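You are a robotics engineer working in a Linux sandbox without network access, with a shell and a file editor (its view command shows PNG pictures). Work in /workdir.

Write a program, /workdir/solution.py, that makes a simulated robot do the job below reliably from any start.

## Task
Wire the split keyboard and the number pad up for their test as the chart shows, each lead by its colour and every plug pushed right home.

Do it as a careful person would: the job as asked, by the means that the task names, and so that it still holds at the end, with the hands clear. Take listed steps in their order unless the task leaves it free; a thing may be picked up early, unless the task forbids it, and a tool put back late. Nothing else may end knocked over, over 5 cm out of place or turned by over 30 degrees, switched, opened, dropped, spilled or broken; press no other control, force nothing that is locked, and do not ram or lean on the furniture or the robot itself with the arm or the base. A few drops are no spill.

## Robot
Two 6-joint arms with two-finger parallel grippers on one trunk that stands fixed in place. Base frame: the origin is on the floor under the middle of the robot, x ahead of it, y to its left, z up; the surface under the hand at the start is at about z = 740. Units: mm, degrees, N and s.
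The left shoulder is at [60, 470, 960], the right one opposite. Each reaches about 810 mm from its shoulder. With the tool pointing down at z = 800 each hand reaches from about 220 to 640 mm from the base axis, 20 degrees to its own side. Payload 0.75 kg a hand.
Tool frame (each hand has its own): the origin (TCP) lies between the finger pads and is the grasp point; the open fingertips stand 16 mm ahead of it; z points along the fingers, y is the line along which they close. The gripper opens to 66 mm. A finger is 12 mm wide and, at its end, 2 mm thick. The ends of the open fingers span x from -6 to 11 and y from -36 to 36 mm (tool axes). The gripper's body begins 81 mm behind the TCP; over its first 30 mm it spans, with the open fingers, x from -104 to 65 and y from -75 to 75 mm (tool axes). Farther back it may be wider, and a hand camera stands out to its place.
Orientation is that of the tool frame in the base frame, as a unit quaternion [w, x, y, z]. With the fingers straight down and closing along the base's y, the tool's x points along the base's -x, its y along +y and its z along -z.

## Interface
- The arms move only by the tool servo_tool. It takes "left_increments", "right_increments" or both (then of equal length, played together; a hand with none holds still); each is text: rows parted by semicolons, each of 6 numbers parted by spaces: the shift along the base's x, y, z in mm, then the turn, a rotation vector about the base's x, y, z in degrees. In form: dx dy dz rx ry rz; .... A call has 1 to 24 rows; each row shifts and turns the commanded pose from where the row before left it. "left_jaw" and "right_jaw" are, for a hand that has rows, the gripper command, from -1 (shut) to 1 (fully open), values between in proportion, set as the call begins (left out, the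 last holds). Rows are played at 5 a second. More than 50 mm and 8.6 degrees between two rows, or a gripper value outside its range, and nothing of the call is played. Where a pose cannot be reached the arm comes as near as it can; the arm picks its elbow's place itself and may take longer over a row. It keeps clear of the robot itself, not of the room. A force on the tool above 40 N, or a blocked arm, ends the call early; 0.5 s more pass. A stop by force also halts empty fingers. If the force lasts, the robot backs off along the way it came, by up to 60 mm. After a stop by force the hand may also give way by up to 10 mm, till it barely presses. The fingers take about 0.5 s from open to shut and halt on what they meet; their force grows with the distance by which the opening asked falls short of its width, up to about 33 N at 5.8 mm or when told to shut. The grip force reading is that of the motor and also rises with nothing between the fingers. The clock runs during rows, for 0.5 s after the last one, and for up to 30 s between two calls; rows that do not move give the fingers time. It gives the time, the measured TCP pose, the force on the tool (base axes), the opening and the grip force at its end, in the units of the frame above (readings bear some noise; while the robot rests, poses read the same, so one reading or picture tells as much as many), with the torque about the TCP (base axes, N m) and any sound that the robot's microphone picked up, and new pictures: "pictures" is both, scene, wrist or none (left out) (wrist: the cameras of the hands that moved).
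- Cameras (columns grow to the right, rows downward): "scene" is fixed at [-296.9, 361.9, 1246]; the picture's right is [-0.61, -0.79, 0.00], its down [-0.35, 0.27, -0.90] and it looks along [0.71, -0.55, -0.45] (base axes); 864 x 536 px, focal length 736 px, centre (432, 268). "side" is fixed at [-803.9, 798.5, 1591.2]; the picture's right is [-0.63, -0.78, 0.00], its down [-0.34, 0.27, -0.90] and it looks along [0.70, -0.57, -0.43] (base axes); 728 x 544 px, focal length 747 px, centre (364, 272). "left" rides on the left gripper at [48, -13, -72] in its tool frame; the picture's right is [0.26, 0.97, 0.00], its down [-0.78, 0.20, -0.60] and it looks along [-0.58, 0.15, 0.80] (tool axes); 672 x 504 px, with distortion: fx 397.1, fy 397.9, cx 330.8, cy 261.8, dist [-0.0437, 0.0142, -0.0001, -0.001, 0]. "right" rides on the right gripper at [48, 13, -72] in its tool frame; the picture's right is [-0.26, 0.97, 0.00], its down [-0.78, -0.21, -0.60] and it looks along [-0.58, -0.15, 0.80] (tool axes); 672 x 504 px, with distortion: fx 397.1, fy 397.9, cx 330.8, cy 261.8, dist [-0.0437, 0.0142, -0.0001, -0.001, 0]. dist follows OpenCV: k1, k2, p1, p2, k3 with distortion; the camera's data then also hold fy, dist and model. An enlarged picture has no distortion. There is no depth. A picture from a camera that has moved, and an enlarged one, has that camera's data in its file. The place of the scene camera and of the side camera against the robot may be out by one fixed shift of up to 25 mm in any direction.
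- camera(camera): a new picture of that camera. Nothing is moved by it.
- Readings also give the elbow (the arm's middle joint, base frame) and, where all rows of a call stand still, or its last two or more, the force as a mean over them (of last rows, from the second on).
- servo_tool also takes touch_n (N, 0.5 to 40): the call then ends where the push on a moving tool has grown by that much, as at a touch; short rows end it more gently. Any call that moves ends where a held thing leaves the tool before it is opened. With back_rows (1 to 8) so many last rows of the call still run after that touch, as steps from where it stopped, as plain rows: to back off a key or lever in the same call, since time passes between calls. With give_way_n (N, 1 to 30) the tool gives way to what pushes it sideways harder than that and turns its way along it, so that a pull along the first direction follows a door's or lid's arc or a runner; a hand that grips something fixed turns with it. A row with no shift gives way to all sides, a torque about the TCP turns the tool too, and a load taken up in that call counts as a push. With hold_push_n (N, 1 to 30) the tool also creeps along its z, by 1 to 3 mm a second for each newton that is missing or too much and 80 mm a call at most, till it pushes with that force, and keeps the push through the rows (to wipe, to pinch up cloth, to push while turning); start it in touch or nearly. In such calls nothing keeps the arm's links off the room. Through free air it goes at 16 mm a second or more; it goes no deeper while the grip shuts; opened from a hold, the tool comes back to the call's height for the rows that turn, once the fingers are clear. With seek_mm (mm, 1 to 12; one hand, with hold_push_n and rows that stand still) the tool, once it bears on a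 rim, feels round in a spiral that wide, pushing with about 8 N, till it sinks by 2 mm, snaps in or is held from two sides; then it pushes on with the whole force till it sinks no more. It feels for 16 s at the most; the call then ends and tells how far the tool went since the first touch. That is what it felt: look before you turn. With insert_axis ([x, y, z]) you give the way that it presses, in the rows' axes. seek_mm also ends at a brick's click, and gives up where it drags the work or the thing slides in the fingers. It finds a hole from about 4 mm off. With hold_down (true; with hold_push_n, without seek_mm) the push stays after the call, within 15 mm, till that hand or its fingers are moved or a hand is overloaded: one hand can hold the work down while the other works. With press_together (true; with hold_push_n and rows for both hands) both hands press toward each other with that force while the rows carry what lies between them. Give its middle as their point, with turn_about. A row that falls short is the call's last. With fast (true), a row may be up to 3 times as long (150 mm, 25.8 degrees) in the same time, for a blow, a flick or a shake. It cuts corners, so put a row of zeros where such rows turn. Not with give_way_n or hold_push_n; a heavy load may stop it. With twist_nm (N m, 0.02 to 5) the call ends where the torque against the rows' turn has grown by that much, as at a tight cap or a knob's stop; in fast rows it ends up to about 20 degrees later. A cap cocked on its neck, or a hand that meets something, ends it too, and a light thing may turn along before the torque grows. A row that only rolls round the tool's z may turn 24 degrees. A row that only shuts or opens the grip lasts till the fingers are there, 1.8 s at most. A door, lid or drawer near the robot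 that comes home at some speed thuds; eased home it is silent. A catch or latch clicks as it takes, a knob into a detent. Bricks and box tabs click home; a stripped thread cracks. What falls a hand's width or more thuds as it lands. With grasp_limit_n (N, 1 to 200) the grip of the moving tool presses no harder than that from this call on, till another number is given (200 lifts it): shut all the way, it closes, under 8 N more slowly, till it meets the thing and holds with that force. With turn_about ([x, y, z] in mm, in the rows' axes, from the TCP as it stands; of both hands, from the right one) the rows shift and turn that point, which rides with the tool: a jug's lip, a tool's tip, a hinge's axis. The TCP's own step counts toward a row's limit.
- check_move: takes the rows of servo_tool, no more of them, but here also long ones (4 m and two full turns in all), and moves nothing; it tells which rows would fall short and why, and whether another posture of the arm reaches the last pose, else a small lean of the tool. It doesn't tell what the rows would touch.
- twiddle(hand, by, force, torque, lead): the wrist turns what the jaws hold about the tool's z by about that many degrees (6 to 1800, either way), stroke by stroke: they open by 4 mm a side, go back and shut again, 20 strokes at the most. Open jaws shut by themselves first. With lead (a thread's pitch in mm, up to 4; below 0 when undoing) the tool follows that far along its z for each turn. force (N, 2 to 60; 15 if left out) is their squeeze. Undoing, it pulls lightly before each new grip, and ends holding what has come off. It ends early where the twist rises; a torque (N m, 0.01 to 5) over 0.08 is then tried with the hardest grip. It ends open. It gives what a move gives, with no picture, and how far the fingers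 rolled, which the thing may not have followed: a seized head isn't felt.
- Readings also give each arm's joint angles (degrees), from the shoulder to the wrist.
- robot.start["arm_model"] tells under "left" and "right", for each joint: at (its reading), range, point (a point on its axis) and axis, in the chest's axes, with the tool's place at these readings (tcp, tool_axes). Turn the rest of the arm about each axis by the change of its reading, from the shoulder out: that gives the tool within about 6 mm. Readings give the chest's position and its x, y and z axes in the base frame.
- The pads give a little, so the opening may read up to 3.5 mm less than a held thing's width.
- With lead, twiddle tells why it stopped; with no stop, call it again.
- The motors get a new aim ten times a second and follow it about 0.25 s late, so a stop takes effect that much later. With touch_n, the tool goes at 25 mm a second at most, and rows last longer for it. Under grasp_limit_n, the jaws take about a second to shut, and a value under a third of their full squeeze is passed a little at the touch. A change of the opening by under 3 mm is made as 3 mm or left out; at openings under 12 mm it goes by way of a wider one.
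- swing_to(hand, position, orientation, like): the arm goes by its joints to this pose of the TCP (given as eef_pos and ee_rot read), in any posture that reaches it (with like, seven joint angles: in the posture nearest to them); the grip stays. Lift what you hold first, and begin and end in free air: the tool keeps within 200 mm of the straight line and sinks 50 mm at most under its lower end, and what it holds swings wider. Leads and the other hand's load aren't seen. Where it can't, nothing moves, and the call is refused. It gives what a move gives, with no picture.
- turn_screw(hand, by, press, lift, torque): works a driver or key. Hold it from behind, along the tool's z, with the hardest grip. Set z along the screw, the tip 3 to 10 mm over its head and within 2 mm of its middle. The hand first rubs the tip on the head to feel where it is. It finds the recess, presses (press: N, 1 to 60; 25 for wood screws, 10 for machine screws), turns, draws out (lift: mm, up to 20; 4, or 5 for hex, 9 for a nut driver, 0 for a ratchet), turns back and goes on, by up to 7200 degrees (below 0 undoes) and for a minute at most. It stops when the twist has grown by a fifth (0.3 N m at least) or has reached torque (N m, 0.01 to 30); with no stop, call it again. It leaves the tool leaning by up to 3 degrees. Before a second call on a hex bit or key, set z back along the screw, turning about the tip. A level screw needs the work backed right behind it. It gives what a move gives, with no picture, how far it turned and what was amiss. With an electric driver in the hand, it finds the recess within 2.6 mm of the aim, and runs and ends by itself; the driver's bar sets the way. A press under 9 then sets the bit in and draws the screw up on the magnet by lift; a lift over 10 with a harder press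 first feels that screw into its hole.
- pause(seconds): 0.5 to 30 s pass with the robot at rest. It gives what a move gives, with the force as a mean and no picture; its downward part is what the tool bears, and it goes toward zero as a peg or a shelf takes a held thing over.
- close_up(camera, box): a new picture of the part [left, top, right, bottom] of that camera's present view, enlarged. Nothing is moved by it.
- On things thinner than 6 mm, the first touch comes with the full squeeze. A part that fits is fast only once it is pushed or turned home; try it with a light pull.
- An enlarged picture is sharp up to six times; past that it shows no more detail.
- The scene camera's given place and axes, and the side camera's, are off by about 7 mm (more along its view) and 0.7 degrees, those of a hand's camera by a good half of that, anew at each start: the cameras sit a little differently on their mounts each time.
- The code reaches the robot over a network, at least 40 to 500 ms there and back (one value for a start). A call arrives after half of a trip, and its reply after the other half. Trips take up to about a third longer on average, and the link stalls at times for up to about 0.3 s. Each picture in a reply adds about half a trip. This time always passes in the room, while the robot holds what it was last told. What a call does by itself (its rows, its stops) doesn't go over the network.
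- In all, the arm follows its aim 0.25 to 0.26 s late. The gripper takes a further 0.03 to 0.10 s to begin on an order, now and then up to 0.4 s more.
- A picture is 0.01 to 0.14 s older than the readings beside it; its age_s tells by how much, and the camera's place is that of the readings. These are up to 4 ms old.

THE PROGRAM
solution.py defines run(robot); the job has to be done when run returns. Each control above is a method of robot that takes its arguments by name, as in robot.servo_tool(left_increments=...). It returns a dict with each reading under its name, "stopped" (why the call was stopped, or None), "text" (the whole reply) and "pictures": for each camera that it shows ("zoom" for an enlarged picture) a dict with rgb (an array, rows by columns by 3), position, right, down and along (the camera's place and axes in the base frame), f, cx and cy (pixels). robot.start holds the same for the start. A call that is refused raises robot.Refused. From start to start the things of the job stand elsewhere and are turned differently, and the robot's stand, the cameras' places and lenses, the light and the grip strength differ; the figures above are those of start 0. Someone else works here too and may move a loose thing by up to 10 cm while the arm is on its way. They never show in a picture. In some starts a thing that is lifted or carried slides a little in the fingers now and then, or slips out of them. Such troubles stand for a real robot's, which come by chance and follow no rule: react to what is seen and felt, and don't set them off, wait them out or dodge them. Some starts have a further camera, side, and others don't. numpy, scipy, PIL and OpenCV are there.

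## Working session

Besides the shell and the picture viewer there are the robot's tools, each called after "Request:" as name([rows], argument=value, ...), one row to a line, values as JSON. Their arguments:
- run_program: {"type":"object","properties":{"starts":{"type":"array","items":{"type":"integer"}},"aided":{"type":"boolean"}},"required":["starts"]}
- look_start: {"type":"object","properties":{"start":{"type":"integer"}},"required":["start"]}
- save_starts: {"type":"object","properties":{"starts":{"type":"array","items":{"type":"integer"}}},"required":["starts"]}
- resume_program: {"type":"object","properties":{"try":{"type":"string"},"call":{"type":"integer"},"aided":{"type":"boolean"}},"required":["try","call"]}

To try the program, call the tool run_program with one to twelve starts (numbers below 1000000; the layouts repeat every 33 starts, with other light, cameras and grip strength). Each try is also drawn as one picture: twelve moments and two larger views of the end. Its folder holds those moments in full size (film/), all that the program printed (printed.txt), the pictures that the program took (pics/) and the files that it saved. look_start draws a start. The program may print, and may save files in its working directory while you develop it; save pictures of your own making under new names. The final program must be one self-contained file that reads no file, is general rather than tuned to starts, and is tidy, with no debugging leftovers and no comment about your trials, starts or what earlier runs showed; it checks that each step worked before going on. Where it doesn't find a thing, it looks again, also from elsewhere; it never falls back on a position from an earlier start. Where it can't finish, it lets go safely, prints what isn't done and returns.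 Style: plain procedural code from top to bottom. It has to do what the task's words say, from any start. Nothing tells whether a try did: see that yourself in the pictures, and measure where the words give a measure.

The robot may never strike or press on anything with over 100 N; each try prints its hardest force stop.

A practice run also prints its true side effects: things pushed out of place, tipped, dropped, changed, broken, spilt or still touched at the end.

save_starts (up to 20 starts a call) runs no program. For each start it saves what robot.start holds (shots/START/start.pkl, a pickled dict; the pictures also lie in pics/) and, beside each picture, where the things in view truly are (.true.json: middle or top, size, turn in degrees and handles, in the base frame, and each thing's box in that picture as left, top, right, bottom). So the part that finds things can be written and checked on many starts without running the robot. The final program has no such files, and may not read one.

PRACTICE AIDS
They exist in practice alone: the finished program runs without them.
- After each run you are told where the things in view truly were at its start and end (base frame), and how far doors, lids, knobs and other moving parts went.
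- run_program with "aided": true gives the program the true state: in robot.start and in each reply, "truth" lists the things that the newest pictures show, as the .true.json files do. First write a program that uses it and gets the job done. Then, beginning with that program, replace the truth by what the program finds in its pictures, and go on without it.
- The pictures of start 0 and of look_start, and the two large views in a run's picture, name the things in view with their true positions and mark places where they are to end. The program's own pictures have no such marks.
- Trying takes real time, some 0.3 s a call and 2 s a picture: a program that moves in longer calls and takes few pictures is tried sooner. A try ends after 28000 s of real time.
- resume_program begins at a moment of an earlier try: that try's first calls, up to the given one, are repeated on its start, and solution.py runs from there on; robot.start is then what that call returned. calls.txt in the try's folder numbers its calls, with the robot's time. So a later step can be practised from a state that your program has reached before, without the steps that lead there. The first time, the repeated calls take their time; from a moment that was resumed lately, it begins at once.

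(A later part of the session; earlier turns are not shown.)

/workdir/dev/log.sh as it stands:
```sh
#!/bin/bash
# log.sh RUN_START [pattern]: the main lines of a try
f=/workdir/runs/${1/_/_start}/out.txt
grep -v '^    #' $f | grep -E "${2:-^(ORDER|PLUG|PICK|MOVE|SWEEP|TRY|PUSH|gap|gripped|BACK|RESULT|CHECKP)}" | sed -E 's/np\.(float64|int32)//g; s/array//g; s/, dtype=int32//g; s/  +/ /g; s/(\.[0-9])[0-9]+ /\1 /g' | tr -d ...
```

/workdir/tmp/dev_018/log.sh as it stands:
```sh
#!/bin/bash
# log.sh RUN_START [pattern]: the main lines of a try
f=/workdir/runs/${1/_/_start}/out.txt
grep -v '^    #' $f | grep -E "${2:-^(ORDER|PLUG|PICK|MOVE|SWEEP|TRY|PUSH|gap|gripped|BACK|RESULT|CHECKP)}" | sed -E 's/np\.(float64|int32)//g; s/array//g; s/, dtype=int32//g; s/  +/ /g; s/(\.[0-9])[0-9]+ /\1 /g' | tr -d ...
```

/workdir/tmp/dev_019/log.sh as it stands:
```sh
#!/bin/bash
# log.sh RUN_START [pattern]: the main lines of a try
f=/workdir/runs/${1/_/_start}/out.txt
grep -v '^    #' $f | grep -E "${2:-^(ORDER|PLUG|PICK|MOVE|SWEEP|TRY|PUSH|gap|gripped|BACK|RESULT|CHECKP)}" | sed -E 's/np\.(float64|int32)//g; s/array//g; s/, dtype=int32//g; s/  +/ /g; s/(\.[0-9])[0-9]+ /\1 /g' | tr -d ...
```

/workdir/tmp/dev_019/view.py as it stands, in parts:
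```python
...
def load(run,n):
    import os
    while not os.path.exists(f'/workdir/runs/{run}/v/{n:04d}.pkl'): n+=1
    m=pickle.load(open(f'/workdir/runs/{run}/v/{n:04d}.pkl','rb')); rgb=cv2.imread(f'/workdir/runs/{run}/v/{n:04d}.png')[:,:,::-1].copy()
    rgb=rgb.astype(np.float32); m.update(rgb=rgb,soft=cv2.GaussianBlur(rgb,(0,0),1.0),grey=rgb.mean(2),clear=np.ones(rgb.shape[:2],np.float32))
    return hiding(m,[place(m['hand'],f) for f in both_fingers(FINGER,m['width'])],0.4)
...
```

Request:
run_program(starts=[0,9,30,4], aided=true)

```text
start 0: the program ran to its end; ended at 1812 s after 1489 calls; force stops 9, the hardest at 48 N; side effects: none; picture: runs/020_start0/film.png
truly, at the start (base frame, mm): red test lead middle [428.0, 57.0, 743.0]; red small jack plug middle [404.0, 209.0, 745.0], turned 9.0 degrees; red small jack plug middle [453.0, -95.0, 745.0], turned -171.0 degrees; blue test lead middle [278.0, -84.0, 742.0]; blue narrow usb plug middle [271.0, 155.0, 744.0], turned 7.0 degrees; yellow test lead middle [315.0, 58.0, 743.0]; yellow narrow usb plug middle [278.0, 219.0, 744.0], turned 15.0 degrees; yellow wide usb plug middle [351.0, -105.0, 745.0], turned -167.0 degrees; white test lead middle [411.0, -300.0, 743.0]; white large jack plug middle [416.0, -133.0, 747.0], turned -2.0 degrees; white large jack plug middle [407.0, -467.0, 747.0], turned 178.0 degrees; black test lead middle [295.0, -406.0, 743.0]; black power plug middle [298.0, -230.0, 746.0], turned -1.0 degrees; black power plug middle [294.0, -583.0, 746.0], turned 179.0 degrees; left keyboard half middle [522.0, 25.0, 786.0], turned 90.0 degrees; number pad middle [517.0, -106.0, 786.0], turned 88.0 degrees
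truly, at the end (base frame, mm): red test lead middle [368.0, 92.0, 760.0]; red small jack plug middle [441.0, 133.0, 778.0], turned -90.0 degrees; red small jack plug middle [458.0, 60.0, 780.0], turned -90.0 degrees; blue test lead middle [364.0, -168.0, 757.0]; blue narrow usb plug middle [455.0, -11.0, 780.0], turned -89.0 degrees; blue wide usb plug middle [454.0, -256.0, 780.0], turned -91.0 degrees; yellow test lead middle [303.0, -140.0, 749.0]; yellow narrow usb plug middle [320.0, -161.0, 747.0], turned -18.0 degrees; yellow wide usb plug middle [378.0, -174.0, 745.0], turned -162.0 degrees; white test lead middle [403.0, -328.0, 756.0]; white large jack plug middle [406.0, -168.0, 748.0], turned -22.0 degrees; white large jack plug middle [466.0, -447.0, 780.0], turned -91.0 degrees; black test lead middle [373.0, -453.0, 769.0]; black power plug middle [456.0, -352.0, 780.0], turned -90.0 degrees; black power plug middle [456.0, -547.0, 780.0], turned -90.0 degrees; number pad middle [523.0, -108.0, 786.0], turned 90.0 degrees
Not done: the white lead is not in the MIC socket of the tester.
Not done: the yellow lead is not in the USB socket of the number pad.
Not done: the yellow lead is not in the PAD socket of the tester.

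start 9: the program ran to its end; ended at 926 s after 749 calls; force stops 0; side effects: none; picture: runs/020_start9/film.png
truly, at the start (base frame, mm): red test lead middle [466.0, 127.0, 743.0]; red small jack plug middle [460.0, 281.0, 745.0], turned 2.0 degrees; red small jack plug middle [474.0, -27.0, 745.0], turned -177.0 degrees; blue test lead middle [356.0, -58.0, 742.0]; blue narrow usb plug middle [352.0, 183.0, 744.0], turned 1.0 degrees; blue wide usb plug middle [359.0, -299.0, 745.0], turned -179.0 degrees; yellow test lead middle [389.0, 107.0, 743.0]; yellow narrow usb plug middle [370.0, 271.0, 744.0], turned 6.0 degrees; yellow wide usb plug middle [408.0, -58.0, 745.0], turned -174.0 degrees; white test lead middle [421.0, -272.0, 743.0]; white large jack plug middle [475.0, -114.0, 747.0], turned -19.0 degrees; white large jack plug middle [368.0, -430.0, 747.0], turned 161.0 degrees; black test lead middle [466.0, -418.0, 743.0]; black power plug middle [457.0, -241.0, 746.0], turned 3.0 degrees; black power plug middle [477.0, -594.0, 746.0], turned -177.0 degrees; left keyboard half middle [611.0, 75.0, 786.0], turned 90.0 degrees
truly, at the end (base frame, mm): red test lead middle [469.0, 147.0, 761.0]; red small jack plug middle [541.0, 190.0, 778.0], turned -91.0 degrees; red small jack plug middle [559.0, 110.0, 780.0], turned -90.0 degrees; blue test lead middle [443.0, -88.0, 759.0]; blue narrow usb plug middle [555.0, 40.0, 780.0], turned -91.0 degrees; blue wide usb plug middle [555.0, -206.0, 780.0], turned -90.0 degrees; yellow test lead middle [468.0, -117.0, 764.0]; yellow narrow usb plug middle [555.0, -67.0, 780.0], turned -90.0 degrees; yellow wide usb plug middle [555.0, -158.0, 780.0], turned -90.0 degrees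; white test lead middle [478.0, -330.0, 766.0]; white large jack plug middle [566.0, -254.0, 780.0], turned -90.0 degrees; white large jack plug middle [566.0, -397.0, 780.0], turned -90.0 degrees; black test lead middle [473.0, -403.0, 768.0]; black power plug middle [556.0, -302.0, 780.0], turned -90.0 degrees; black power plug middle [555.0, -497.0, 781.0], turned -90.0 degrees; right keyboard half middle [605.0, 224.0, 785.0], turned 90.0 degrees

start 30: the program ran to its end; ended at 1394 s after 785 calls; force stops 3, the hardest at 56 N; side effects: none; picture: runs/020_start30/film.png
truly, at the start (base frame, mm): red test lead middle [361.0, 13.0, 743.0]; red small jack plug middle [405.0, 160.0, 745.0], turned -17.0 degrees; red small jack plug middle [318.0, -135.0, 745.0], turned 164.0 degrees; blue test lead middle [216.0, 21.0, 742.0]; blue narrow usb plug middle [230.0, 261.0, 744.0], turned -3.0 degrees; blue wide usb plug middle [203.0, -220.0, 745.0], turned 177.0 degrees; yellow test lead middle [275.0, 119.0, 743.0]; yellow narrow usb plug middle [267.0, 284.0, 744.0], turned 3.0 degrees; yellow wide usb plug middle [283.0, -47.0, 745.0], turned -177.0 degrees; white test lead middle [364.0, -386.0, 743.0]; white large jack plug middle [326.0, -223.0, 747.0], turned 13.0 degrees; white large jack plug middle [403.0, -548.0, 747.0], turned -167.0 degrees; black test lead middle [249.0, -294.0, 743.0]; black power plug middle [240.0, -117.0, 746.0], turned 3.0 degrees; black power plug middle [259.0, -470.0, 746.0], turned -177.0 degrees; left keyboard half middle [453.0, 74.0, 786.0], turned 84.0 degrees
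truly, at the end (base frame, mm): red test lead middle [317.0, 145.0, 767.0]; red small jack plug middle [391.0, 192.0, 778.0], turned 91.0 degrees; red small jack plug middle [409.0, 108.0, 780.0], turned 90.0 degrees; blue test lead middle [293.0, -90.0, 758.0]; blue narrow usb plug middle [405.0, 39.0, 780.0], turned -90.0 degrees; blue wide usb plug middle [405.0, -206.0, 780.0], turned -90.0 degrees; yellow test lead middle [318.0, -115.0, 762.0]; yellow narrow usb plug middle [405.0, -65.0, 779.0], turned -90.0 degrees; yellow wide usb plug middle [405.0, -158.0, 780.0], turned -90.0 degrees; white test lead middle [328.0, -331.0, 764.0]; white large jack plug middle [416.0, -254.0, 780.0], turned -90.0 degrees; white large jack plug middle [416.0, -397.0, 780.0], turned -90.0 degrees; black test lead middle [323.0, -403.0, 766.0]; black power plug middle [406.0, -302.0, 780.0], turned -90.0 degrees; black power plug middle [406.0, -497.0, 780.0], turned -90.0 degrees; right keyboard half middle [455.0, 227.0, 785.0], turned 90.0 degrees

start 4: the program ran to its end; ended at 1719 s after 1154 calls; force stops 13, the hardest at 48 N; side effects: none; picture: runs/020_start4/film.png
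truly, at the start (base frame, mm): red test lead middle [461.0, 57.0, 743.0]; red small jack plug middle [488.0, 209.0, 745.0], turned -10.0 degrees; red small jack plug middle [436.0, -95.0, 745.0], turned 170.0 degrees; blue test lead middle [410.0, -132.0, 742.0]; blue narrow usb plug middle [354.0, 102.0, 744.0], turned 15.0 degrees; blue wide usb plug middle [453.0, -369.0, 745.0], turned -172.0 degrees; yellow test lead middle [345.0, 57.0, 743.0]; yellow narrow usb plug middle [308.0, 218.0, 744.0], turned 13.0 degrees; yellow wide usb plug middle [381.0, -105.0, 745.0], turned -167.0 degrees; white test lead middle [472.0, -407.0, 743.0]; white large jack plug middle [477.0, -240.0, 747.0], turned 2.0 degrees; white large jack plug middle [466.0, -574.0, 747.0], turned 178.0 degrees; black test lead middle [485.0, -306.0, 744.0]; black power plug middle [489.0, -130.0, 746.0], turned -4.0 degrees; black power plug middle [507.0, -479.0, 746.0], turned -167.0 degrees; left keyboard half middle [569.0, 19.0, 786.0], turned 93.0 degrees
truly, at the end (base frame, mm): red test lead middle [434.0, 80.0, 764.0]; red small jack plug middle [509.0, 134.0, 780.0], turned 92.0 degrees; red small jack plug middle [509.0, 55.0, 780.0], turned 91.0 degrees; blue test lead middle [425.0, -105.0, 755.0]; blue narrow usb plug middle [505.0, -15.0, 780.0], turned -91.0 degrees; blue wide usb plug middle [505.0, -256.0, 780.0], turned -91.0 degrees; yellow test lead middle [418.0, -165.0, 765.0]; yellow narrow usb plug middle [505.0, -115.0, 780.0], turned -90.0 degrees; yellow wide usb plug middle [505.0, -208.0, 780.0], turned -90.0 degrees; white test lead middle [459.0, -352.0, 786.0]; white large jack plug middle [516.0, -304.0, 780.0], turned -90.0 degrees; white large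 jack plug middle [515.0, -447.0, 780.0], turned -89.0 degrees; black test lead middle [425.0, -453.0, 766.0]; black power plug middle [506.0, -547.0, 780.0], turned 90.0 degrees; black power plug middle [506.0, -352.0, 780.0], turned 90.0 degrees; right keyboard half middle [573.0, 169.0, 786.0], turned 90.0 degrees
```

```bash
cd /workdir; dev/log.sh 020_0 '^(ORDER|PLUG|PICK|MOVE|SWEEP|TRY|PUSH|gripped|BACK|CHECKP)' 130 | awk '!/^CHECKPOINT/ || 1' | head -150
```

```text
ORDER [black, red, blue, white, yellow] [[3.5 0. 0. 0. 0.06]
CHECKPOINT 115 black supply
PLUG black power [ 289.9 -599.5 760.1 -3.2 -3.0 -91.6 ] supply room 179.00
PICK right {behind: 17.0, tilt: 20.0, lean: 0.0, turned: 0.0, width: 11.9, opening: 24.9, aside: 0.0, squeeze: 0.0}
gripped 10.6 True [-11.7 -0.2 20.5 0.7 14.9 0.33]
TRY power supply right 20 home True [9.4 0.0 0.92]
CHECKPOINT 152 black tester
PLUG black power [ 295.1 -257.2 737.9 -6.4 -1.1 101.76] tester room 171.82
PICK right {behind: 17.0, tilt: 20.0, lean: 0.0, turned: 0.0, width: 11.9, opening: 24.9, aside: 0.0, squeeze: 0.0}
gripped 10.6 True [-11.7 2.4 23.6 -4.1 18.0 0.61]
TRY power tester right 20 home True [10.4 -0.5 0.65]
CHECKPOINT 191 red right half
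PLUG red small jack [402.4 226.9 742.9 0.4 -1.0 99.77] right half room 48.86
MOVE to [325. 175.8 742.7 0. 0. 90. ]
PICK left {behind: 17.0, tilt: 5.0, lean: -8.0, turned: 0.0, width: 10.9, opening: 23.9, aside: 0.0, squeeze: 0.0}
gripped 9.6 True [-16.4 4.6 15.8 7.7 5.4 0.04]
PLUG red small jack [324.8 182.6 742.1 -0.7 -0.4 91.73] right half room 128.41
PICK left {behind: 17.0, tilt: 20.0, lean: 0.0, turned: 0.0, width: 10.9, opening: 23.9, aside: 0.0, squeeze: 0.0}
gripped 9.4 True [-13.1 0.3 17.9 -2.6 20.0 0.09]
TRY small jack right half left 20 home True [15.0 0.0 1.33]
CHECKPOINT 249 red left half
PLUG red small jack [446.8 -92.6 744.4 -0.1 -0.5 -48.59] left half room 32.99
MOVE to [409.2 -8.6 744.3 0. 0. -48.59]
PICK left {behind: 17.0, tilt: 30.0, lean: 0.0, turned: 0.0, width: 10.9, opening: 23.9, aside: 0.0, squeeze: 0.0}
gripped 9.6 True [-10.5 -0.6 22.3 -2.0 31.4 -0.15]
PLUG red small jack [416.2 -6.5 740.7 -0.1 -1.8 -26.17] left half room 65.38
PICK left {behind: 17.0, tilt: 20.0, lean: 0.0, turned: 0.0, width: 10.9, opening: 23.9, aside: 0.0, squeeze: 0.0}
gripped 9.6 True [-11.3 2.2 18.4 -0.7 20.5 0.02]
TRY small jack left half left 20 home True [13.8 -0.1 0.61]
CHECKPOINT 310 blue tester
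PLUG blue wide usb [ 272.5 -341.7 743.5 3.6 -6.3 -91.28] tester room 196.78
PICK right {behind: 17.0, tilt: 20.0, lean: 0.0, turned: 0.0, width: 16.0, opening: 29.0, aside: 0.0, squeeze: 0.0}
gripped 14.9 True [-11.4 0.7 19.3 0.5 21.4 0.51]
TRY wide usb tester right 20 home True [ 9.3 -0.5 0.89]
CHECKPOINT 349 blue left half
PLUG blue narrow usb [273.5 170.1 741.2 1.4 -2.7 93.94] left half room 179.20
PICK right {behind: 17.0, tilt: 30.0, lean: 0.0, turned: 0.0, width: 15.0, opening: 28.0, aside: 0.0, squeeze: 0.0}
gripped 14.1 True [-9.5 1.4 22.9 -0.4 31.1 0.09]
TRY narrow usb left half right 30 home True [ 7.0 -0.5 0.66]
CHECKPOINT 392 white microphone
PLUG white large jack [ 406.8 -473.5 749.5 -4.3 -1.3 -92.13] microphone room 62.31
MOVE to [ 394.9 -488.0 748.6 0. 0. -45. ]
PICK right {behind: 17.0, tilt: 5.0, lean: 0.0, turned: 0.0, width: 14.8, opening: 27.8, aside: 0.0, squeeze: 0.0}
gripped 13.4 True [-11.9 -3.0 13.8 -1.4 7.1 0.97]
PLUG white large jack [ 397.4 -521.2 749.1 6.5 6.1 -81.58] microphone room 73.99
PICK right {behind: 17.0, tilt: 20.0, lean: 0.0, turned: 0.0, width: 14.8, opening: 27.8, aside: 0.0, squeeze: 0.0}
gripped 13.6 True [-12.6 -0.6 18.5 0.2 29.6 -0.9 ]
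TRY large jack microphone right 20 home True [30.0 -0.2 0.97]
CHECKPOINT 456 white tester
PLUG white large jack [ 408.7 -198.1 746.5 -0.6 3.0 90.18] tester room 61.38
MOVE to [ 325. -264.1 747.1 0. 0. 90. ]
PICK right {behind: 17.0, tilt: -10.0, lean: -8.0, turned: 0.0, width: 14.8, opening: 27.8, aside: 0.0, squeeze: 0.0}
gripped 0.0 False [ 17.7 -46.6 8.2 -2.9 2.9 15.56]
PLUG white large jack [ 409.7 -197.7 749.4 0.4 -1.7 91.03] tester room 60.13
MOVE to [ 325. -264.1 749.1 0. 0. 90. ]
PICK right {behind: 39.0, tilt: 20.0, lean: 8.0, turned: 180.0, width: 5.5, opening: 18.5, aside: 0.0, squeeze: 0.0}
gripped 0.0 False [-28.2 -18.1 152.4 -13.8 -6.3 51.66]
PLUG white large jack [ 409.8 -197.9 748.4 -0.9 0.0 90.77] tester room 60.16
MOVE to [ 394.9 -188.2 748.6 0. 0. 45. ]
PICK right {behind: 9.0, tilt: 5.0, lean: -15.0, turned: 0.0, width: 14.8, opening: 27.8, aside: 0.0, squeeze: 0.0}
gripped 0.0 False [16.9 -5.0 22.5 10.5 15.3 14.78]
PLUG white large jack [ 406.7 -221.0 749.5 -3.6 -0.6 -97.55] tester room 61.41
MOVE to [ 370. -252.1 748.8 0. 0. -90. ]
PICK right {behind: 24.0, tilt: 5.0, lean: 0.0, turned: 0.0, width: 14.8, opening: 27.8, aside: 0.0, squeeze: 0.0}
PLUG white large jack [486.4 -5.4 773.2 4.4 3.7 -86.7 ] tester room -16.64
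SWEEP left 40 -1 room -16.1 length 62.12
PLUG white large jack [488.5 -4.6 771.1 2.1 2.1 -87.66] tester room -18.91
SWEEP left 40 -1 room -19.7 length 65.73
PLUG white large jack [ 410.4 -193.9 748.6 -0.7 -0.1 82.91] tester room 61.45
MOVE to [ 394.9 -188.2 748.7 0. 0. 45. ]
PICK right {behind: 9.0, tilt: 5.0, lean: -15.0, turned: 0.0, width: 14.8, opening: 27.8, aside: 0.0, squeeze: 0.0}
gripped 0.0 False [ 4.4 -30.2 11.1 3.9 14.0 17.41]
PLUG white large jack [ 410.3 -193.9 748.8 -0.8 -0.2 82.85] tester room 61.64
MOVE to [ 394.9 -188.2 748.9 0. 0. 45. ]
PICK right {behind: 39.0, tilt: 20.0, lean: -15.0, turned: 0.0, width: 5.5, opening: 18.5, aside: 0.0, squeeze: 0.0}
gripped 4.5 True [-29.9 -1.8 26.9 13.6 23.4 -2.37]
PLUG white large jack [ 396.3 -177.5 748.4 -0.9 2.2 74.92] tester room 77.64
MOVE to [ 358.6 -184.6 749. 0. 0. 74.92]
PICK right {behind: 9.0, tilt: 5.0, lean: 0.0, turned: 0.0, width: 14.8, opening: 27.8, aside: 0.0, squeeze: 0.0}
gripped 13.6 True [-3.4 -2.1 9.7 -2.7 10.1 1.15]
CHECKPOINT 736 yellow tester
PLUG yellow wide usb [ 354.1 -122.4 743.9 2.9 -4.6 -76.45] tester room 119.71
PICK right {behind: 17.0, tilt: 20.0, lean: 0.0, turned: 0.0, width: 16.0, opening: 29.0, aside: 0.0, squeeze: 0.0}
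PLUG yellow wide usb [ 353.6 -122.7 743.7 -0.7 -1.5 -76.62] tester room 120.28
MOVE to [ 328.2 -191.7 743.3 0. 0. -76.62]
PICK right {behind: 39.0, tilt: 20.0, lean: 0.0, turned: 0.0, width: 5.5, opening: 18.5, aside: 0.0, squeeze: 0.0}
gripped 0.0 False [ -10. -42.6 150.6 -0.9 -21.9 -127.21]
PLUG yellow wide usb [ 353.6 -122.6 743.8 -1.6 -1.1 -76.75] tester room 120.23
MOVE to [ 349.9 -148.0 743.4 0. 0. -45. ]
PICK right {behind: 17.0, tilt: 30.0, lean: 0.0, turned: 0.0, width: 16.0, opening: 29.0, aside: 0.0, squeeze: 0.0}
gripped 0.0 False [ -13.6 -44.3 150.1 -2.2 -23.9 -126.67]
PLUG yellow wide usb [ 353.7 -122.5 743.9 -1.8 -1.3 -76.75] tester room 120.10
MOVE to [ 349.9 -148.0 743.4 0. 0. -45. ]
PICK right {behind: 39.0, tilt: 30.0, lean: 0.0, turned: 0.0, width: 5.5, opening: 18.5, aside: 0.0, squeeze: 0.0}
gripped 0.0 False [ -15.4 -44.2 153.2 -2.5 -24.0 -126.2 ]
PLUG yellow wide usb [ 353.5 -122.4 744.1 -2.0 -1.8 -76.85] tester room 120.30
SWEEP right -15 1 room 124.7 length 25
PLUG yellow wide usb [ 357.9 -121.0 744.3 -2.1 -2.7 -75.47] tester room 116.27
PICK right {behind: 17.0, tilt: 20.0, lean: 0.0, turned: 0.0, width: 16.0, opening: 29.0, aside: 0.0, squeeze: 0.0}
PLUG yellow wide usb [ 357.8 -120.9 744.2 -2.4 -2.0 -75.59] tester room 116.25
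MOVE to [ 349.9 -148.0 743.4 0. 0. -45. ]
PICK right {behind: 39.0, tilt: 20.0, lean: 0.0, turned: 0.0, width: 5.5, opening: 18.5, aside: 0.0, squeeze: 0.0}
PLUG yellow wide usb [ 358.2 -121. 743.6 0.7 -2.3 -75.19] tester room 115.96
MOVE to [ 349.9 -148.0 743.3 0. 0. -45. ]
PICK right {behind: 17.0, tilt: 5.0, lean: 0.0, turned: 0.0, width: 16.0, opening: 29.0, aside: 0.0, squeeze: 0.0}
PLUG yellow wide usb [ 358.2 -120.7 743.9 -1.0 0.1 -75.21] tester room 115.99
MOVE to [ 349.9 -148.0 743.8 0. 0. -45. ]
PICK right {behind: 39.0, tilt: 5.0, lean: 0.0, turned: 0.0, width: 5.5, opening: 18.5, aside: 0.0, squeeze: 0.0}
CHECKPOINT 814 yellow number pad
PLUG yellow narrow usb [275.3 240.4 742.3 1.2 -3.7 105.81] number pad room 174.47
MOVE to [280. 115.8 741.6 0. 0. 90. ]
PICK left {behind: 17.0, tilt: 20.0, lean: 0.0, turned: 0.0, width: 15.0, opening: 28.0, aside: 0.0, squeeze: 0.0}
gripped 13.9 True [-10.7 1.0 22.2 -3. 20.1 0.59]
PLUG yellow narrow usb [276.3 124.1 743.1 6.1 6.0 100.62] number pad room 179.24
PICK right {behind: 17.0, tilt: 20.0, lean: 0.0, turned: 0.0, width: 15.0, opening: 28.0, aside: 0.0, squeeze: 0.0}
gripped 14.9 True [-15.7 -0.3 18.2 5.5 15.2 -1.12]
PLUG yellow narrow usb [ 313.6 -4.7 695.7 -0.4 -0.4 -107.57] number pad room 146.70
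MOVE to [295. -92.1 695.6 0. 0. -90. ]
PICK left {behind: 47.0, tilt: 20.0, lean: 0.0, turned: 0.0, width: 5.5, opening: 18.5, aside: 0.0, squeeze: 0.0}
PLUG yellow narrow usb [ 311.3 -7.8 698.0 1.1 6.2 -107.27] number pad room 148.66
MOVE to [310. -92.1 699.0 0. 0. -90. ]
PICK left {behind: 17.0, tilt: 20.0, lean: 0.0, turned: 0.0, width: 15.0, opening: 25.0, aside: -1.5, squeeze: 3.5}
gripped 6.1 False [-54.9 -48.6 89.1 -2.9 21.3 -4. ]
PLUG yellow narrow usb [324.1 10.9 744.0 -13.2 -9.1 82.01] number pad room 144.17
MOVE to [296.7 15.7 744.4 0. 0. 82.72]
PICK right {behind: 17.0, tilt: 20.0, lean: 0.0, turned: 0.0, width: 15.0, opening: 28.0, aside: 0.0, squeeze: 0.0}
gripped 0.0 False [ -4.5 5.6 28.6 -31.3 21.5 6.72]
PLUG yellow narrow usb [320.2 12.8 747.5 6.3 2.5 86.11] number pad room 147.33
MOVE to [280.9 -24.2 746.9 0. 0. 86.32]
PICK right {behind: 39.0, tilt: 5.0, lean: 0.0, turned: 0.0, width: 5.5, opening: 18.5, aside: 0.0, squeeze: 0.0}
PLUG yellow narrow usb [330.9 9.4 746.9 9.9 4.4 70.8 ] number pad room 139.86
SWEEP right -15 1 room 142.6 length 25
PLUG yellow narrow usb [328.8 9.8 751.0 -1.3 4.9 71.64] number pad room 141.82
PICK right {behind: 17.0, tilt: 20.0, lean: 0.0, turned: 0.0, width: 15.0, opening: 28.0, aside: 0.0, squeeze: 0.0}
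gripped 15.8 False [-11.4 0.4 16.2 5.0 21.6 -0.68]
PLUG yellow narrow usb [332.7 10.8 748.2 5.5 2.5 71.59] number pad room 138.10
MOVE to [314.3 35.1 748. 0. 0. 71.7 ]
PICK right {behind: 39.0, tilt: 20.0, lean: 0.0, turned: 0.0, width: 5.5, opening: 18.5, aside: 0.0, squeeze: 0.0}
gripped 1.4 False [-39.1 -2. 23.3 -1.3 22.3 -0.06]
PLUG yellow narrow usb [331.4 9.9 747.7 5.2 2.8 74.51] number pad room 138.62
MOVE to [328.7 35.3 747.5 0. 0. 74.62]
PICK right {behind: 17.0, tilt: 20.0, lean: 0.0, turned: 0.0, width: 15.0, opening: 28.0, aside: 0.0, squeeze: 0.0}
gripped 16.0 False [-11.8 -0.2 17.3 -2.7 22.8 0.33]
PLUG yellow narrow usb [331.3 11.5 748.0 3.2 0.9 77.3 ] number pad room 138.19
MOVE to [298.0 -4.5 747.7 0. 0. 77.35]
PICK right {behind: 39.0, tilt: 20.0, lean: 0.0, turned: 0.0, width: 5.5, opening: 18.5, aside: 0.0, squeeze: 0.0}
gripped 5.1 True [-33.2 0.9 25.1 3.1 19.7 -0.34]
CHECKPOINT 1004 black supply
CHECKPOINT 1007 black tester
CHECKPOINT 1010 red right half
```

View /workdir/runs/020_start0/film.png

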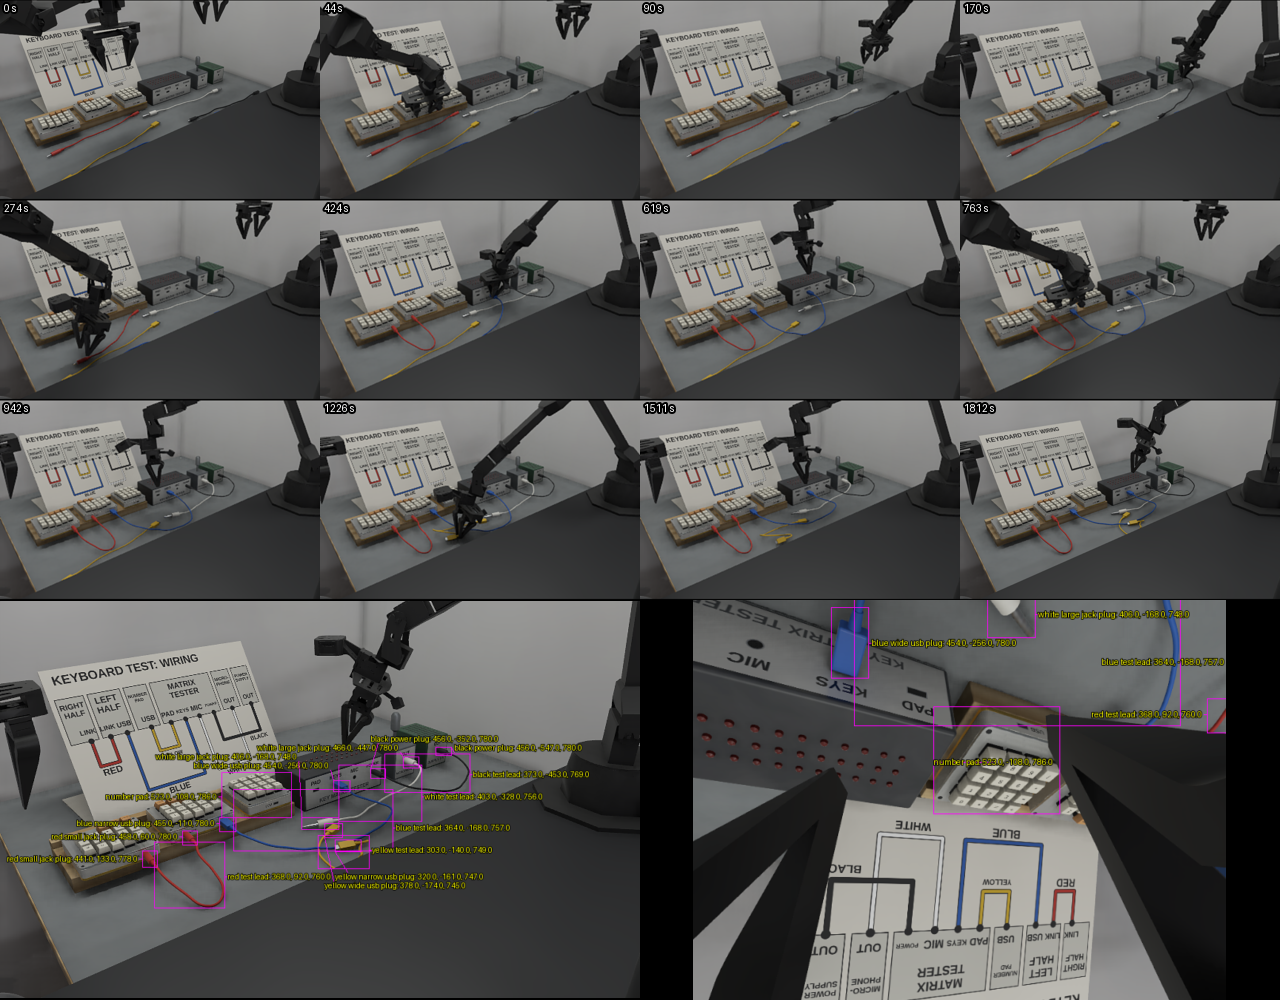

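```bash
cd /workdir; awk '/^CHECKPOINT 456/,/^SWEEP/' runs/020_start0/out.txt | grep -v "fit \|^down on" | sed -E 's/  +/ /g; s/(\.[0-9])[0-9]+/\1/g' | cut -c1-260 | sed -n 1,48p
```

```text
CHECKPOINT 456 white tester
 #457 r 9 at [ 443.6 -449.1 821.8] aim [0. 0. 0.] F [ 0. 1. -6.] w 65.6 right hand out of reach, approached as far as the arm can: row 1 (row 1: joint 4, 6 at its t591/724
twist right [-0.3 0.5 -4.2]
again tester MIC [-3.6 -0.3 -0.7 0.4 0.8 0.4] 3 5 
gap large jack [-0. -0. 0. 0. 0. 0.] 0.0 [(0.0, array([-0., -0., 0.])), (0.0, array([-3., 0., 0.])), (0.0, array([-6., 0., 0.]))]
 #460 r 14 at [ 443.4 -449.5 829.8] aim [0. 0. 0.] F [ 0. 2. -6.] w 65.6 right hand out of reach, approached as far as the arm can: row 1 (row 1: joint 4, 6 at its t593/727
 #462 r 14 at [ 371.1 -311.8 954.7] aim [0. 0. 0.] F [-3. -1. -3.] w 65.6 right hand out of reach, approached as far as the arm can: row 8 (row 8: joint 4, 6 at its t596/730
overview -10 120 [[(0.8, np.int32(409), np.int32(-212)), (0.4, np.int32(481), np.int32(-376)), (0.4, np.int32(493), np.int32(-172))]]
 #464 r 6 at [ 379.6 -298. 946.8] aim [0. 0. 0.] F [-5. -5. -1.] w 65.6 right hand out of reach, approached as far as the arm can: row 1 (row 1: joint 4, 6 at its t597/732
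PLUG white large jack [ 408.7 -198.1 746.5 -0.6 3.0 90.1] tester room 61.3
MOVE to [ 325. -264.1 747.1 0. 0. 90. ]
PICK right {'behind': 17.0, 'tilt': -10.0, 'lean': -8.0, 'turned': 0.0, 'width': 14.8, 'opening': 27.8, 'aside': 0.0, 'squeeze': 0.0}
 #467 r 11 at [ 378.4 -190.6 790.6] aim [-1.3 -0.1 -4.9] F [1. 1. 3.] w 44.6 t600/736
 #469 r 2 at [ 367.5 -158.9 780.5] aim [ 2.3 2.5 -2.4] F [-6. -5. 2.] w 27.5 t602/738
 #470 r 2 at [ 370. -162. 779.9] aim [ 2.6 -0.0 3.4] F [ 5. 6. -2.] w 27.5 t603/738
 #471 r 6 at [ 371.6 -165.3 759.8] aim [ 2.5 -0.8 -2.8] F [-2. -3. 3.] w 27.5 t605/739
down [-40.3 37.0 -12.6 -13.5 -9.4 14.1]
 #472 r 2 at [ 370.9 -165.3 759.8] aim [2.2 3.6 3.7] F [-1. -1. -2.] w 27.5 t606/740
 #473 r 4 at [ 371.3 -165.4 760.2] aim [1.8 3.7 3.3] F [-3. -3. -1.] w 0.0 t608/741
gripped 0.0 False [ 17.7 -46.6 8.2 -2.9 2.9 15.5]
 #474 r 2 at [ 370.5 -165.8 760.5] aim [1.4 3.5 0.2] F [-4. -5. 2.] w 0.0 t609/742
 #475 r 2 at [ 370.4 -165. 760.4] aim [1.5 2.7 0.3] F [-3. -3. 1.] w 30.1 t610/742
 #476 r 6 at [ 370.5 -183.3 833. ] aim [ 0.9 -1.0 5.4] F [ 6. 6. -3.] w 30.1 t612/743
 #477 r 10 at [ 405.3 -206.6 883.7] aim [-2.1 -1.4 -3.7] F [0. 0. 3.] w 65.9 t615/745
PLUG white large jack [ 409.7 -197.7 749.4 0.4 -1.7 91.0] tester room 60.1
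MOVE to [ 325. -264.1 749.1 0. 0. 90. ]
PICK right {'behind': 39.0, 'tilt': 20.0, 'lean': 8.0, 'turned': 180.0, 'width': 5.5, 'opening': 18.5, 'aside': 0.0, 'squeeze': 0.0}
 #480 r 24 at [ 407. -207. 899.6] aim [0. 0. 0.] F [ 1. 1. -4.] w 45.0 right hand out of reach, approached as far as the arm can: row 2 (row 2: joint 6 at its en t617/748
 #482 r 21 at [ 407.5 -206.3 899.7] aim [0. 0. 0.] F [ 4. 3. -2.] w 17.9 right hand out of reach, approached as far as the arm can: row 1 (row 1: joint 6 at its en t619/750
 #483 r 21 at [ 409.8 -206.6 900.7] aim [0. 0. 0.] F [ 9. 6. -1.] w 17.9 right hand out of reach, approached as far as the arm can: row 1 (row 1: joint 6 at its en t620/751
 #484 r 24 at [ 410. -207.8 899.2] aim [0. 0. 0.] F [ 9. 7. -1.] w 17.9 right hand out of reach, approached as far as the arm can: row 1 (row 1: joint 6 at its en t621/752
down [ -20.7 20.6 -138.8 -13.7 36.6 -127.7]
 #485 r 2 at [ 411.4 -209. 904.5] aim [-0.8 2.4 0.7] F [ 8. 4. -2.] w 17.9 t622/753
 #486 r 4 at [ 411.4 -209. 904.8] aim [-0.8 2.4 0.4] F [ 5. 3. -2.] w 0.0 t623/754
gripped 0.0 False [-28.2 -18.1 152.4 -13.8 -6.3 51.6]
 #487 r 2 at [ 412.3 -209.6 907.8] aim [-1.2 1.3 -0.0] F [ 9. 6. -1.] w 0.0 t624/754
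 #488 r 2 at [ 412.8 -210.3 908.4] aim [-1.7 2.0 -0.6] F [ 9. 6. -1.] w 21.0 t626/755
 #489 r 6 at [ 406.8 -233.5 986. ] aim [-0.2 -0.3 2.0] F [ 2. 2. -3.] w 21.0 t628/756
 #490 r 5 at [ 403.2 -216.5 887.7] aim [ -3.0 3.2 -10.7] F [-2. -1. 2.] w 65.9 t629/757
PLUG white large jack [ 409.8 -197.9 748.4 -0.9 0.0 90.7] tester room 60.1
MOVE to [ 394.9 -188.2 748.6 0. 0. 45. ]
PICK right {'behind': 9.0, 'tilt': 5.0, 'lean': -15.0, 'turned': 0.0, 'width': 14.8, 'opening': 27.8, 'aside': 0.0, 'squeeze': 0.0}
 #493 r 15 at [ 396.7 -208.9 903.4] aim [0. 0. 0.] F [ 8. 6. -2.] w 45.0 right hand out of reach, approached as far as the arm can: row 6 (row 6: joint 4 at its en t632/761
 #495 r 6 at [ 385.7 -187.8 777.3] aim [ -0.4 0.2 -10.4] F [1. 2. 4.] w 28.0 t634/763
 #496 r 2 at [ 388.3 -187.4 775.7] aim [ 5.9 0.5 -6.7] F [-6. -4. 2.] w 28.0 t635/763
 #497 r 5 at [ 403.8 -185.8 769.3] aim [ -4.6 -1.6 -17.6] F [-3. -3. 11.] w 28.5 t637/765
down [-20.0 0.5 -8.3 -4.3 -6.0 15.8]
 #498 r 2 at [ 404.4 -185.3 770.1] aim [ 4.5 2.5 -0.0] F [ 3. 2. -3.] w 28.2 t638/767
```

```bash
cd /workdir; cat > dev/mv.py <<'E'
import pickle,numpy as np
np.set_printoptions(precision=1,suppress=True,linewidth=200)
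def moves(run):
    out=[]
    try:
        with open(f'/workdir/runs/{run.replace("_","_start")}/moves.pkl','rb') as f:
            while True: out.append(pickle.load(f))
    except EOFError: return out
if __name__=='__main__':
    import sys
    a,b=int(sys.argv[2]),int(sys.argv[3])
    for m in moves(sys.argv[1]):
        if a<=m['n']<=b: print(m['n'],m['side'][0],m['pose'][:3,3],'want',np.degrees(m['want']),'got',np.degrees(m['got']),'sag',np.degrees(m['sag']),str(m['stopped'])[:20])
E
python dev/mv.py 020_0 436 472; python - <<'E'
import pickle,glob
s=pickle.load(open(sorted(glob.glob('/workdir/shots/*/start.pkl'))[0],'rb')); print(s['arm_model']['right']['range'])
E
grep -n "out of reach" runs/020_start*/out.txt | cut -d: -f1 | uniq -c; awk '/^CHECKPOINT 392/,/^CHECKPOINT 456/' runs/020_start0/out.txt | tail -22 | sed -E 's/  +/ /g; s/(\.[0-9])[0-9]+/\1/g' | cut -c1-200
```

```text
436 r [ 414.3 -444.5  790.1] want [   4.7   14.1  139.9 -154.9    2.   163.1] got [   4.6   14.   139.9 -149.6    1.9  157.8] sag [-0.2  0.6 -0.8 -2.2  0.1  2.7] None
437 r [ 414.4 -443.7  790.1] want [   4.7   14.1  139.9 -154.9    2.   163.1] got [   4.8   14.1  139.9 -151.5    2.   159.6] sag [-0.2  0.6 -0.8 -3.6  0.1  4. ] None
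438 r [ 416.6 -443.4  788.4] want [   4.7   14.4  139.3 -151.     1.7  159.1] got [   4.6   14.7  139.3 -160.5    1.7  169.3] sag [-0.2  0.6 -0.8 -3.6  0.1  4. ] None
439 r [ 419.4 -443.9  790.8] want [   4.7   14.3  139.3 -149.1    1.6  157.3] got [   4.5   14.4  139.1 -157.9    1.7  166.8] sag [-0.2  0.6 -0.8 -3.6  0.1  4. ] None
440 r [ 427.5 -443.5  791.3] want [   4.6   15.3  137.6 -130.9    1.   138.9] got [   4.4   15.2  137.6 -156.5    1.3  165.4] sag [-0.2  0.6 -0.8 -3.6  0.1  4. ] None
441 r [ 433.6 -443.7  791. ] want [  4.4  16.2 135.9 -74.5   0.7  82.4] got [   4.3   15.9  136.4 -151.     1.   159.7] sag [-0.2  0.6 -0.8 -3.6  0.1  4. ] None
442 r [ 435.6 -445.   789.4] want [   3.9   16.8  134.7 -169.7   -0.6  175. ] got [   3.5   16.4  135.2 -151.8   -1.1  158.3] sag [-0.2  0.6 -0.8 -3.6  0.1  4. ] None
443 r [ 435.7 -444.7  789.5] want [  4.4  16.5 135.2 -54.    0.9  61.9] got [   3.6   16.4  135.2 -154.6   -1.   162.2] sag [-0.2  0.6 -0.8 -3.6  0.1  4. ] None
444 r [ 435.8 -444.5  789.4] want [   4.1   16.6  135.5 -136.3    0.3  144. ] got [   3.8   16.5  135.4 -145.2   -0.4  153.4] sag [-0.2  0.6 -0.8 -3.6  0.1  4. ] None
445 r [ 436.1 -444.1  789.7] want [  4.4  16.5 135.2 -52.1   0.9  60. ] got [   3.6   16.4  135.1 -148.6   -1.3  157.2] sag [-0.2  0.6 -0.8 -3.6  0.1  4. ] None
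446 r [ 439.9 -444.9  791.7] want [   3.9   16.1  135.2 -170.    -0.7  175. ] got [   3.7   16.4  134.8 -165.4   -0.5  172. ] sag [-0.2  0.6 -0.8 -3.6  0.1  4. ] None
447 r [ 443.6 -444.9  791.3] want [   3.8   16.6  134.4 -170.8   -1.1  175. ] got [   3.7   16.9  134.2 -170.2   -0.5  175. ] sag [-0.2  0.6 -0.8 -3.6  0.1  4. ] None
448 r [ 444.2 -445.3  791.1] want [   3.7   17.   133.6 -171.4   -1.5  175. ] got [   3.6   17.   133.9 -165.8   -0.8  170.8] sag [-0.2  0.6 -0.8 -3.6  0.1  4. ] None
449 r [ 447.1 -445.   790.4] want [   3.8   17.8  133.5 -170.2   -0.8  175. ] got [   3.6   17.5  133.4 -169.4   -0.7  175. ] sag [-0.2  0.6 -0.8 -3.6  0.1  4. ] None
450 r [ 446.8 -445.2  790. ] want [   3.7   18.1  132.8 -170.8   -1.1  175. ] got [   3.5   17.5  133.3 -162.1   -1.   167.6] sag [-0.2  0.6 -0.8 -3.6  0.1  4. ] stopped in row 2 (ri
451 r [ 446.8 -445.   790.1] want [   3.5   17.5  133.3 -162.1   -1.   167.6] got [   3.5   17.5  133.3 -163.2   -1.   169.3] sag [-0.2  0.6 -0.8 -3.6  0.1  4. ] None
453 r [ 447.9 -448.7  809.9] want [   3.     1.3  135.1 -175.   -15.3  175. ] got [   2.7   13.9  133.  -170.2   -4.8  172.1] sag [-0.2  0.6 -0.8 -3.6  0.1  4. ] True
454 r [ 446.  -449.4  815. ] want [   4.9    1.7  130.9 -175.   -26.4  175. ] got [   2.7   12.7  133.1 -173.5   -6.2  175. ] sag [-0.2  0.6 -0.8 -3.6  0.1  4. ] True
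457 r [ 443.6 -449.1  821.8] want [  26.9    6.7  123.9 -175.   -27.1  175. ] got [   2.7   11.2  133.1 -174.7   -8.2  175. ] sag [-0.2  0.6 -0.8 -3.6  0.1  4. ] True
460 r [ 443.4 -449.5  829.8] want [  38.8   37.2   69.2 -170.5  -84.8  175. ] got [   2.4    9.8  132.8 -172.8  -10.   174.1] sag [-0.2  0.6 -0.8 -3.6  0.1  4. ] True
462 r [ 371.1 -311.8  954.7] want [  50.8    7.3   93.  -171.5  -85.1  175. ] got [  24.8   -5.4  117.7 -175.   -56.1  175. ] sag [-0.2  0.6 -0.8 -3.6  0.1  4. ] True
464 r [ 379.6 -298.   946.8] want [  32.8   28.2   85.  -171.6  -79.   175. ] got [  26.1   -0.4  113.2 -175.   -59.   175. ] sag [-0.2  0.6 -0.8 -3.6  0.1  4. ] True
467 r [ 378.4 -190.6  790.6] want [  41.2   29.8  101.6 -175.   -49.7  146.3] got [  39.6   30.4  101.1 -175.   -49.8  147.4] sag [ 1.   0.1 -0.4 -0.7  0.2  2.9] None
469 r [ 367.5 -158.9  780.5] want [  42.7   33.5   97.7 -175.   -50.2  147.6] got [  43.6   33.5   97.6 -175.   -50.1  149.6] sag [ 0.6  0.1 -0.3 -0.7  0.2  1.9] None
470 r [ 370.  -162.   779.9] want [  42.7   33.5   97.7 -175.   -50.2  147.6] got [  43.    33.6   97.6 -174.9  -50.1  148.5] sag [ 0.4  0.1 -0.3 -0.7  0.2  1.5] None
471 r [ 371.6 -165.3  759.8] want [  42.4   36.1   97.2 -175.   -48.1  148.1] got [  42.7   36.2   97.7 -175.   -47.9  148.6] sag [ 0.4  0.1 -0.3 -0.7  0.2  1.5] None
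472 r [ 370.9 -165.3  759.8] want [  42.7   36.1   97.7 -175.   -47.9  148.7] got [  42.7   36.2   97.7 -174.9  -48.1  148.9] sag [ 0.4  0.1 -0.3 -0.7  0.2  1.5] None
[[-175.0, 175.0], [-104.0, 70.0], [0.0, 0.0], [2.0, 178.0], [-175.0, 175.0], [-105.0, 126.0], [-175.0, 175.0]]
    124 runs/020_start0/out.txt
      1 runs/020_start30/out.txt
      2 runs/020_start4/out.txt
 #445 r 5 at [ 436.1 -444.1 789.7] aim [33.9 2.2 20.5] F [-32. -1. 9.] w 13.4 t578/709
push 26 (0, 0, 0) [19.2 -1.0 -0.1] False [-31.5 -0.7 9. ] 
 #446 r 3 at [ 439.9 -444.9 791.7] aim [32.7 -1.6 26.0] F [-13. 2. -9.] w 13.6 t579/711
push 26 (0, 0, 2) [23.1 -0.5 2.6] False [-12.6 2.1 -9. ] 
 #447 r 3 at [ 443.6 -444.9 791.3] aim [34.8 -1.5 21.8] F [-27. 1. 1.] w 13.6 t581/713
push 26 (0, 0, 2) [26.8 0.0 2.4] False [-26.7 0.7 0.9] 
 #448 r 2 at [ 444.2 -445.3 791.1] aim [38.2 -1.7 23.3 ] F [-33. 2. 3.] w 13.8 t582/714
push 26 (0, 0, 2) [27.4 0.0 2.1] False [-32.9 2.5 3.1] 
 #449 r 3 at [ 447.1 -445. 790.4] aim [36.0 -1.4 19.0] F [-36. -1. 14.] w 13.6 heard: snap t583/716
push 26 (0, 0, -2) [30.3 -0.0 1.5] True [-35.7 -1. 13.5] 
 #450 r 2 at [ 446.8 -445.2 790. ] aim [0. 0. 0.] F [-2. -1. 4.] w 13.6 stopped in row 2 (right hand): the force on the tool passed its limit at 40 N (the reading t584/717
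push 26 (0, 0, -2) [30.0 -0.2 0.9] True [-1.5 -1. 3.8] STOPPED
TRY large jack microphone right 20 home True [30.0 -0.2 0.9]
 #451 r 2 at [ 446.8 -445. 790.1] aim [ 4.9 -1.8 -0.7 ] F [-13. 0. 8.] w 13.6 t585/718
 #452 r 2 at [ 449.9 -445.7 790.5] aim [ 1.8 -1.1 -1.1 ] F [-7. -0. 4.] w 26.6 t586/719
 #453 r 6 at [ 447.9 -448.7 809.9] aim [0. 0. 0.] F [ 6. -0. -5.] w 26.6 right hand out of reach, approached as far as the arm can: row 3 (row 3: joint 4, 6 at its t588/720
 #454 r 3 at [ 446. -449.4 815. ] aim [0. 0. 0.] F [ 4. -1. -6.] w 65.6 right hand out of reach, approached as far as the arm can: row 1 (row 1: joint 4, 6 at its t589/721
twist right [-0.3 0.5 -4.2]
again microphone OUT [-2.1 -1.5 0.8 -0.1 0.9 0.3 ] 13 17 
gap large jack [-0.6 -0.0 0.6 0.0 0.3 0.2] 0.7 [(0.7, array([-0.5, -0.1, 0.6])), (0.7, array([-0.5, -0.1, 0.6])), (0.7, array([-0.6, -0.1, 0.7]))]
RESULT white microphone True
CHECKPOINT 456 white tester
```

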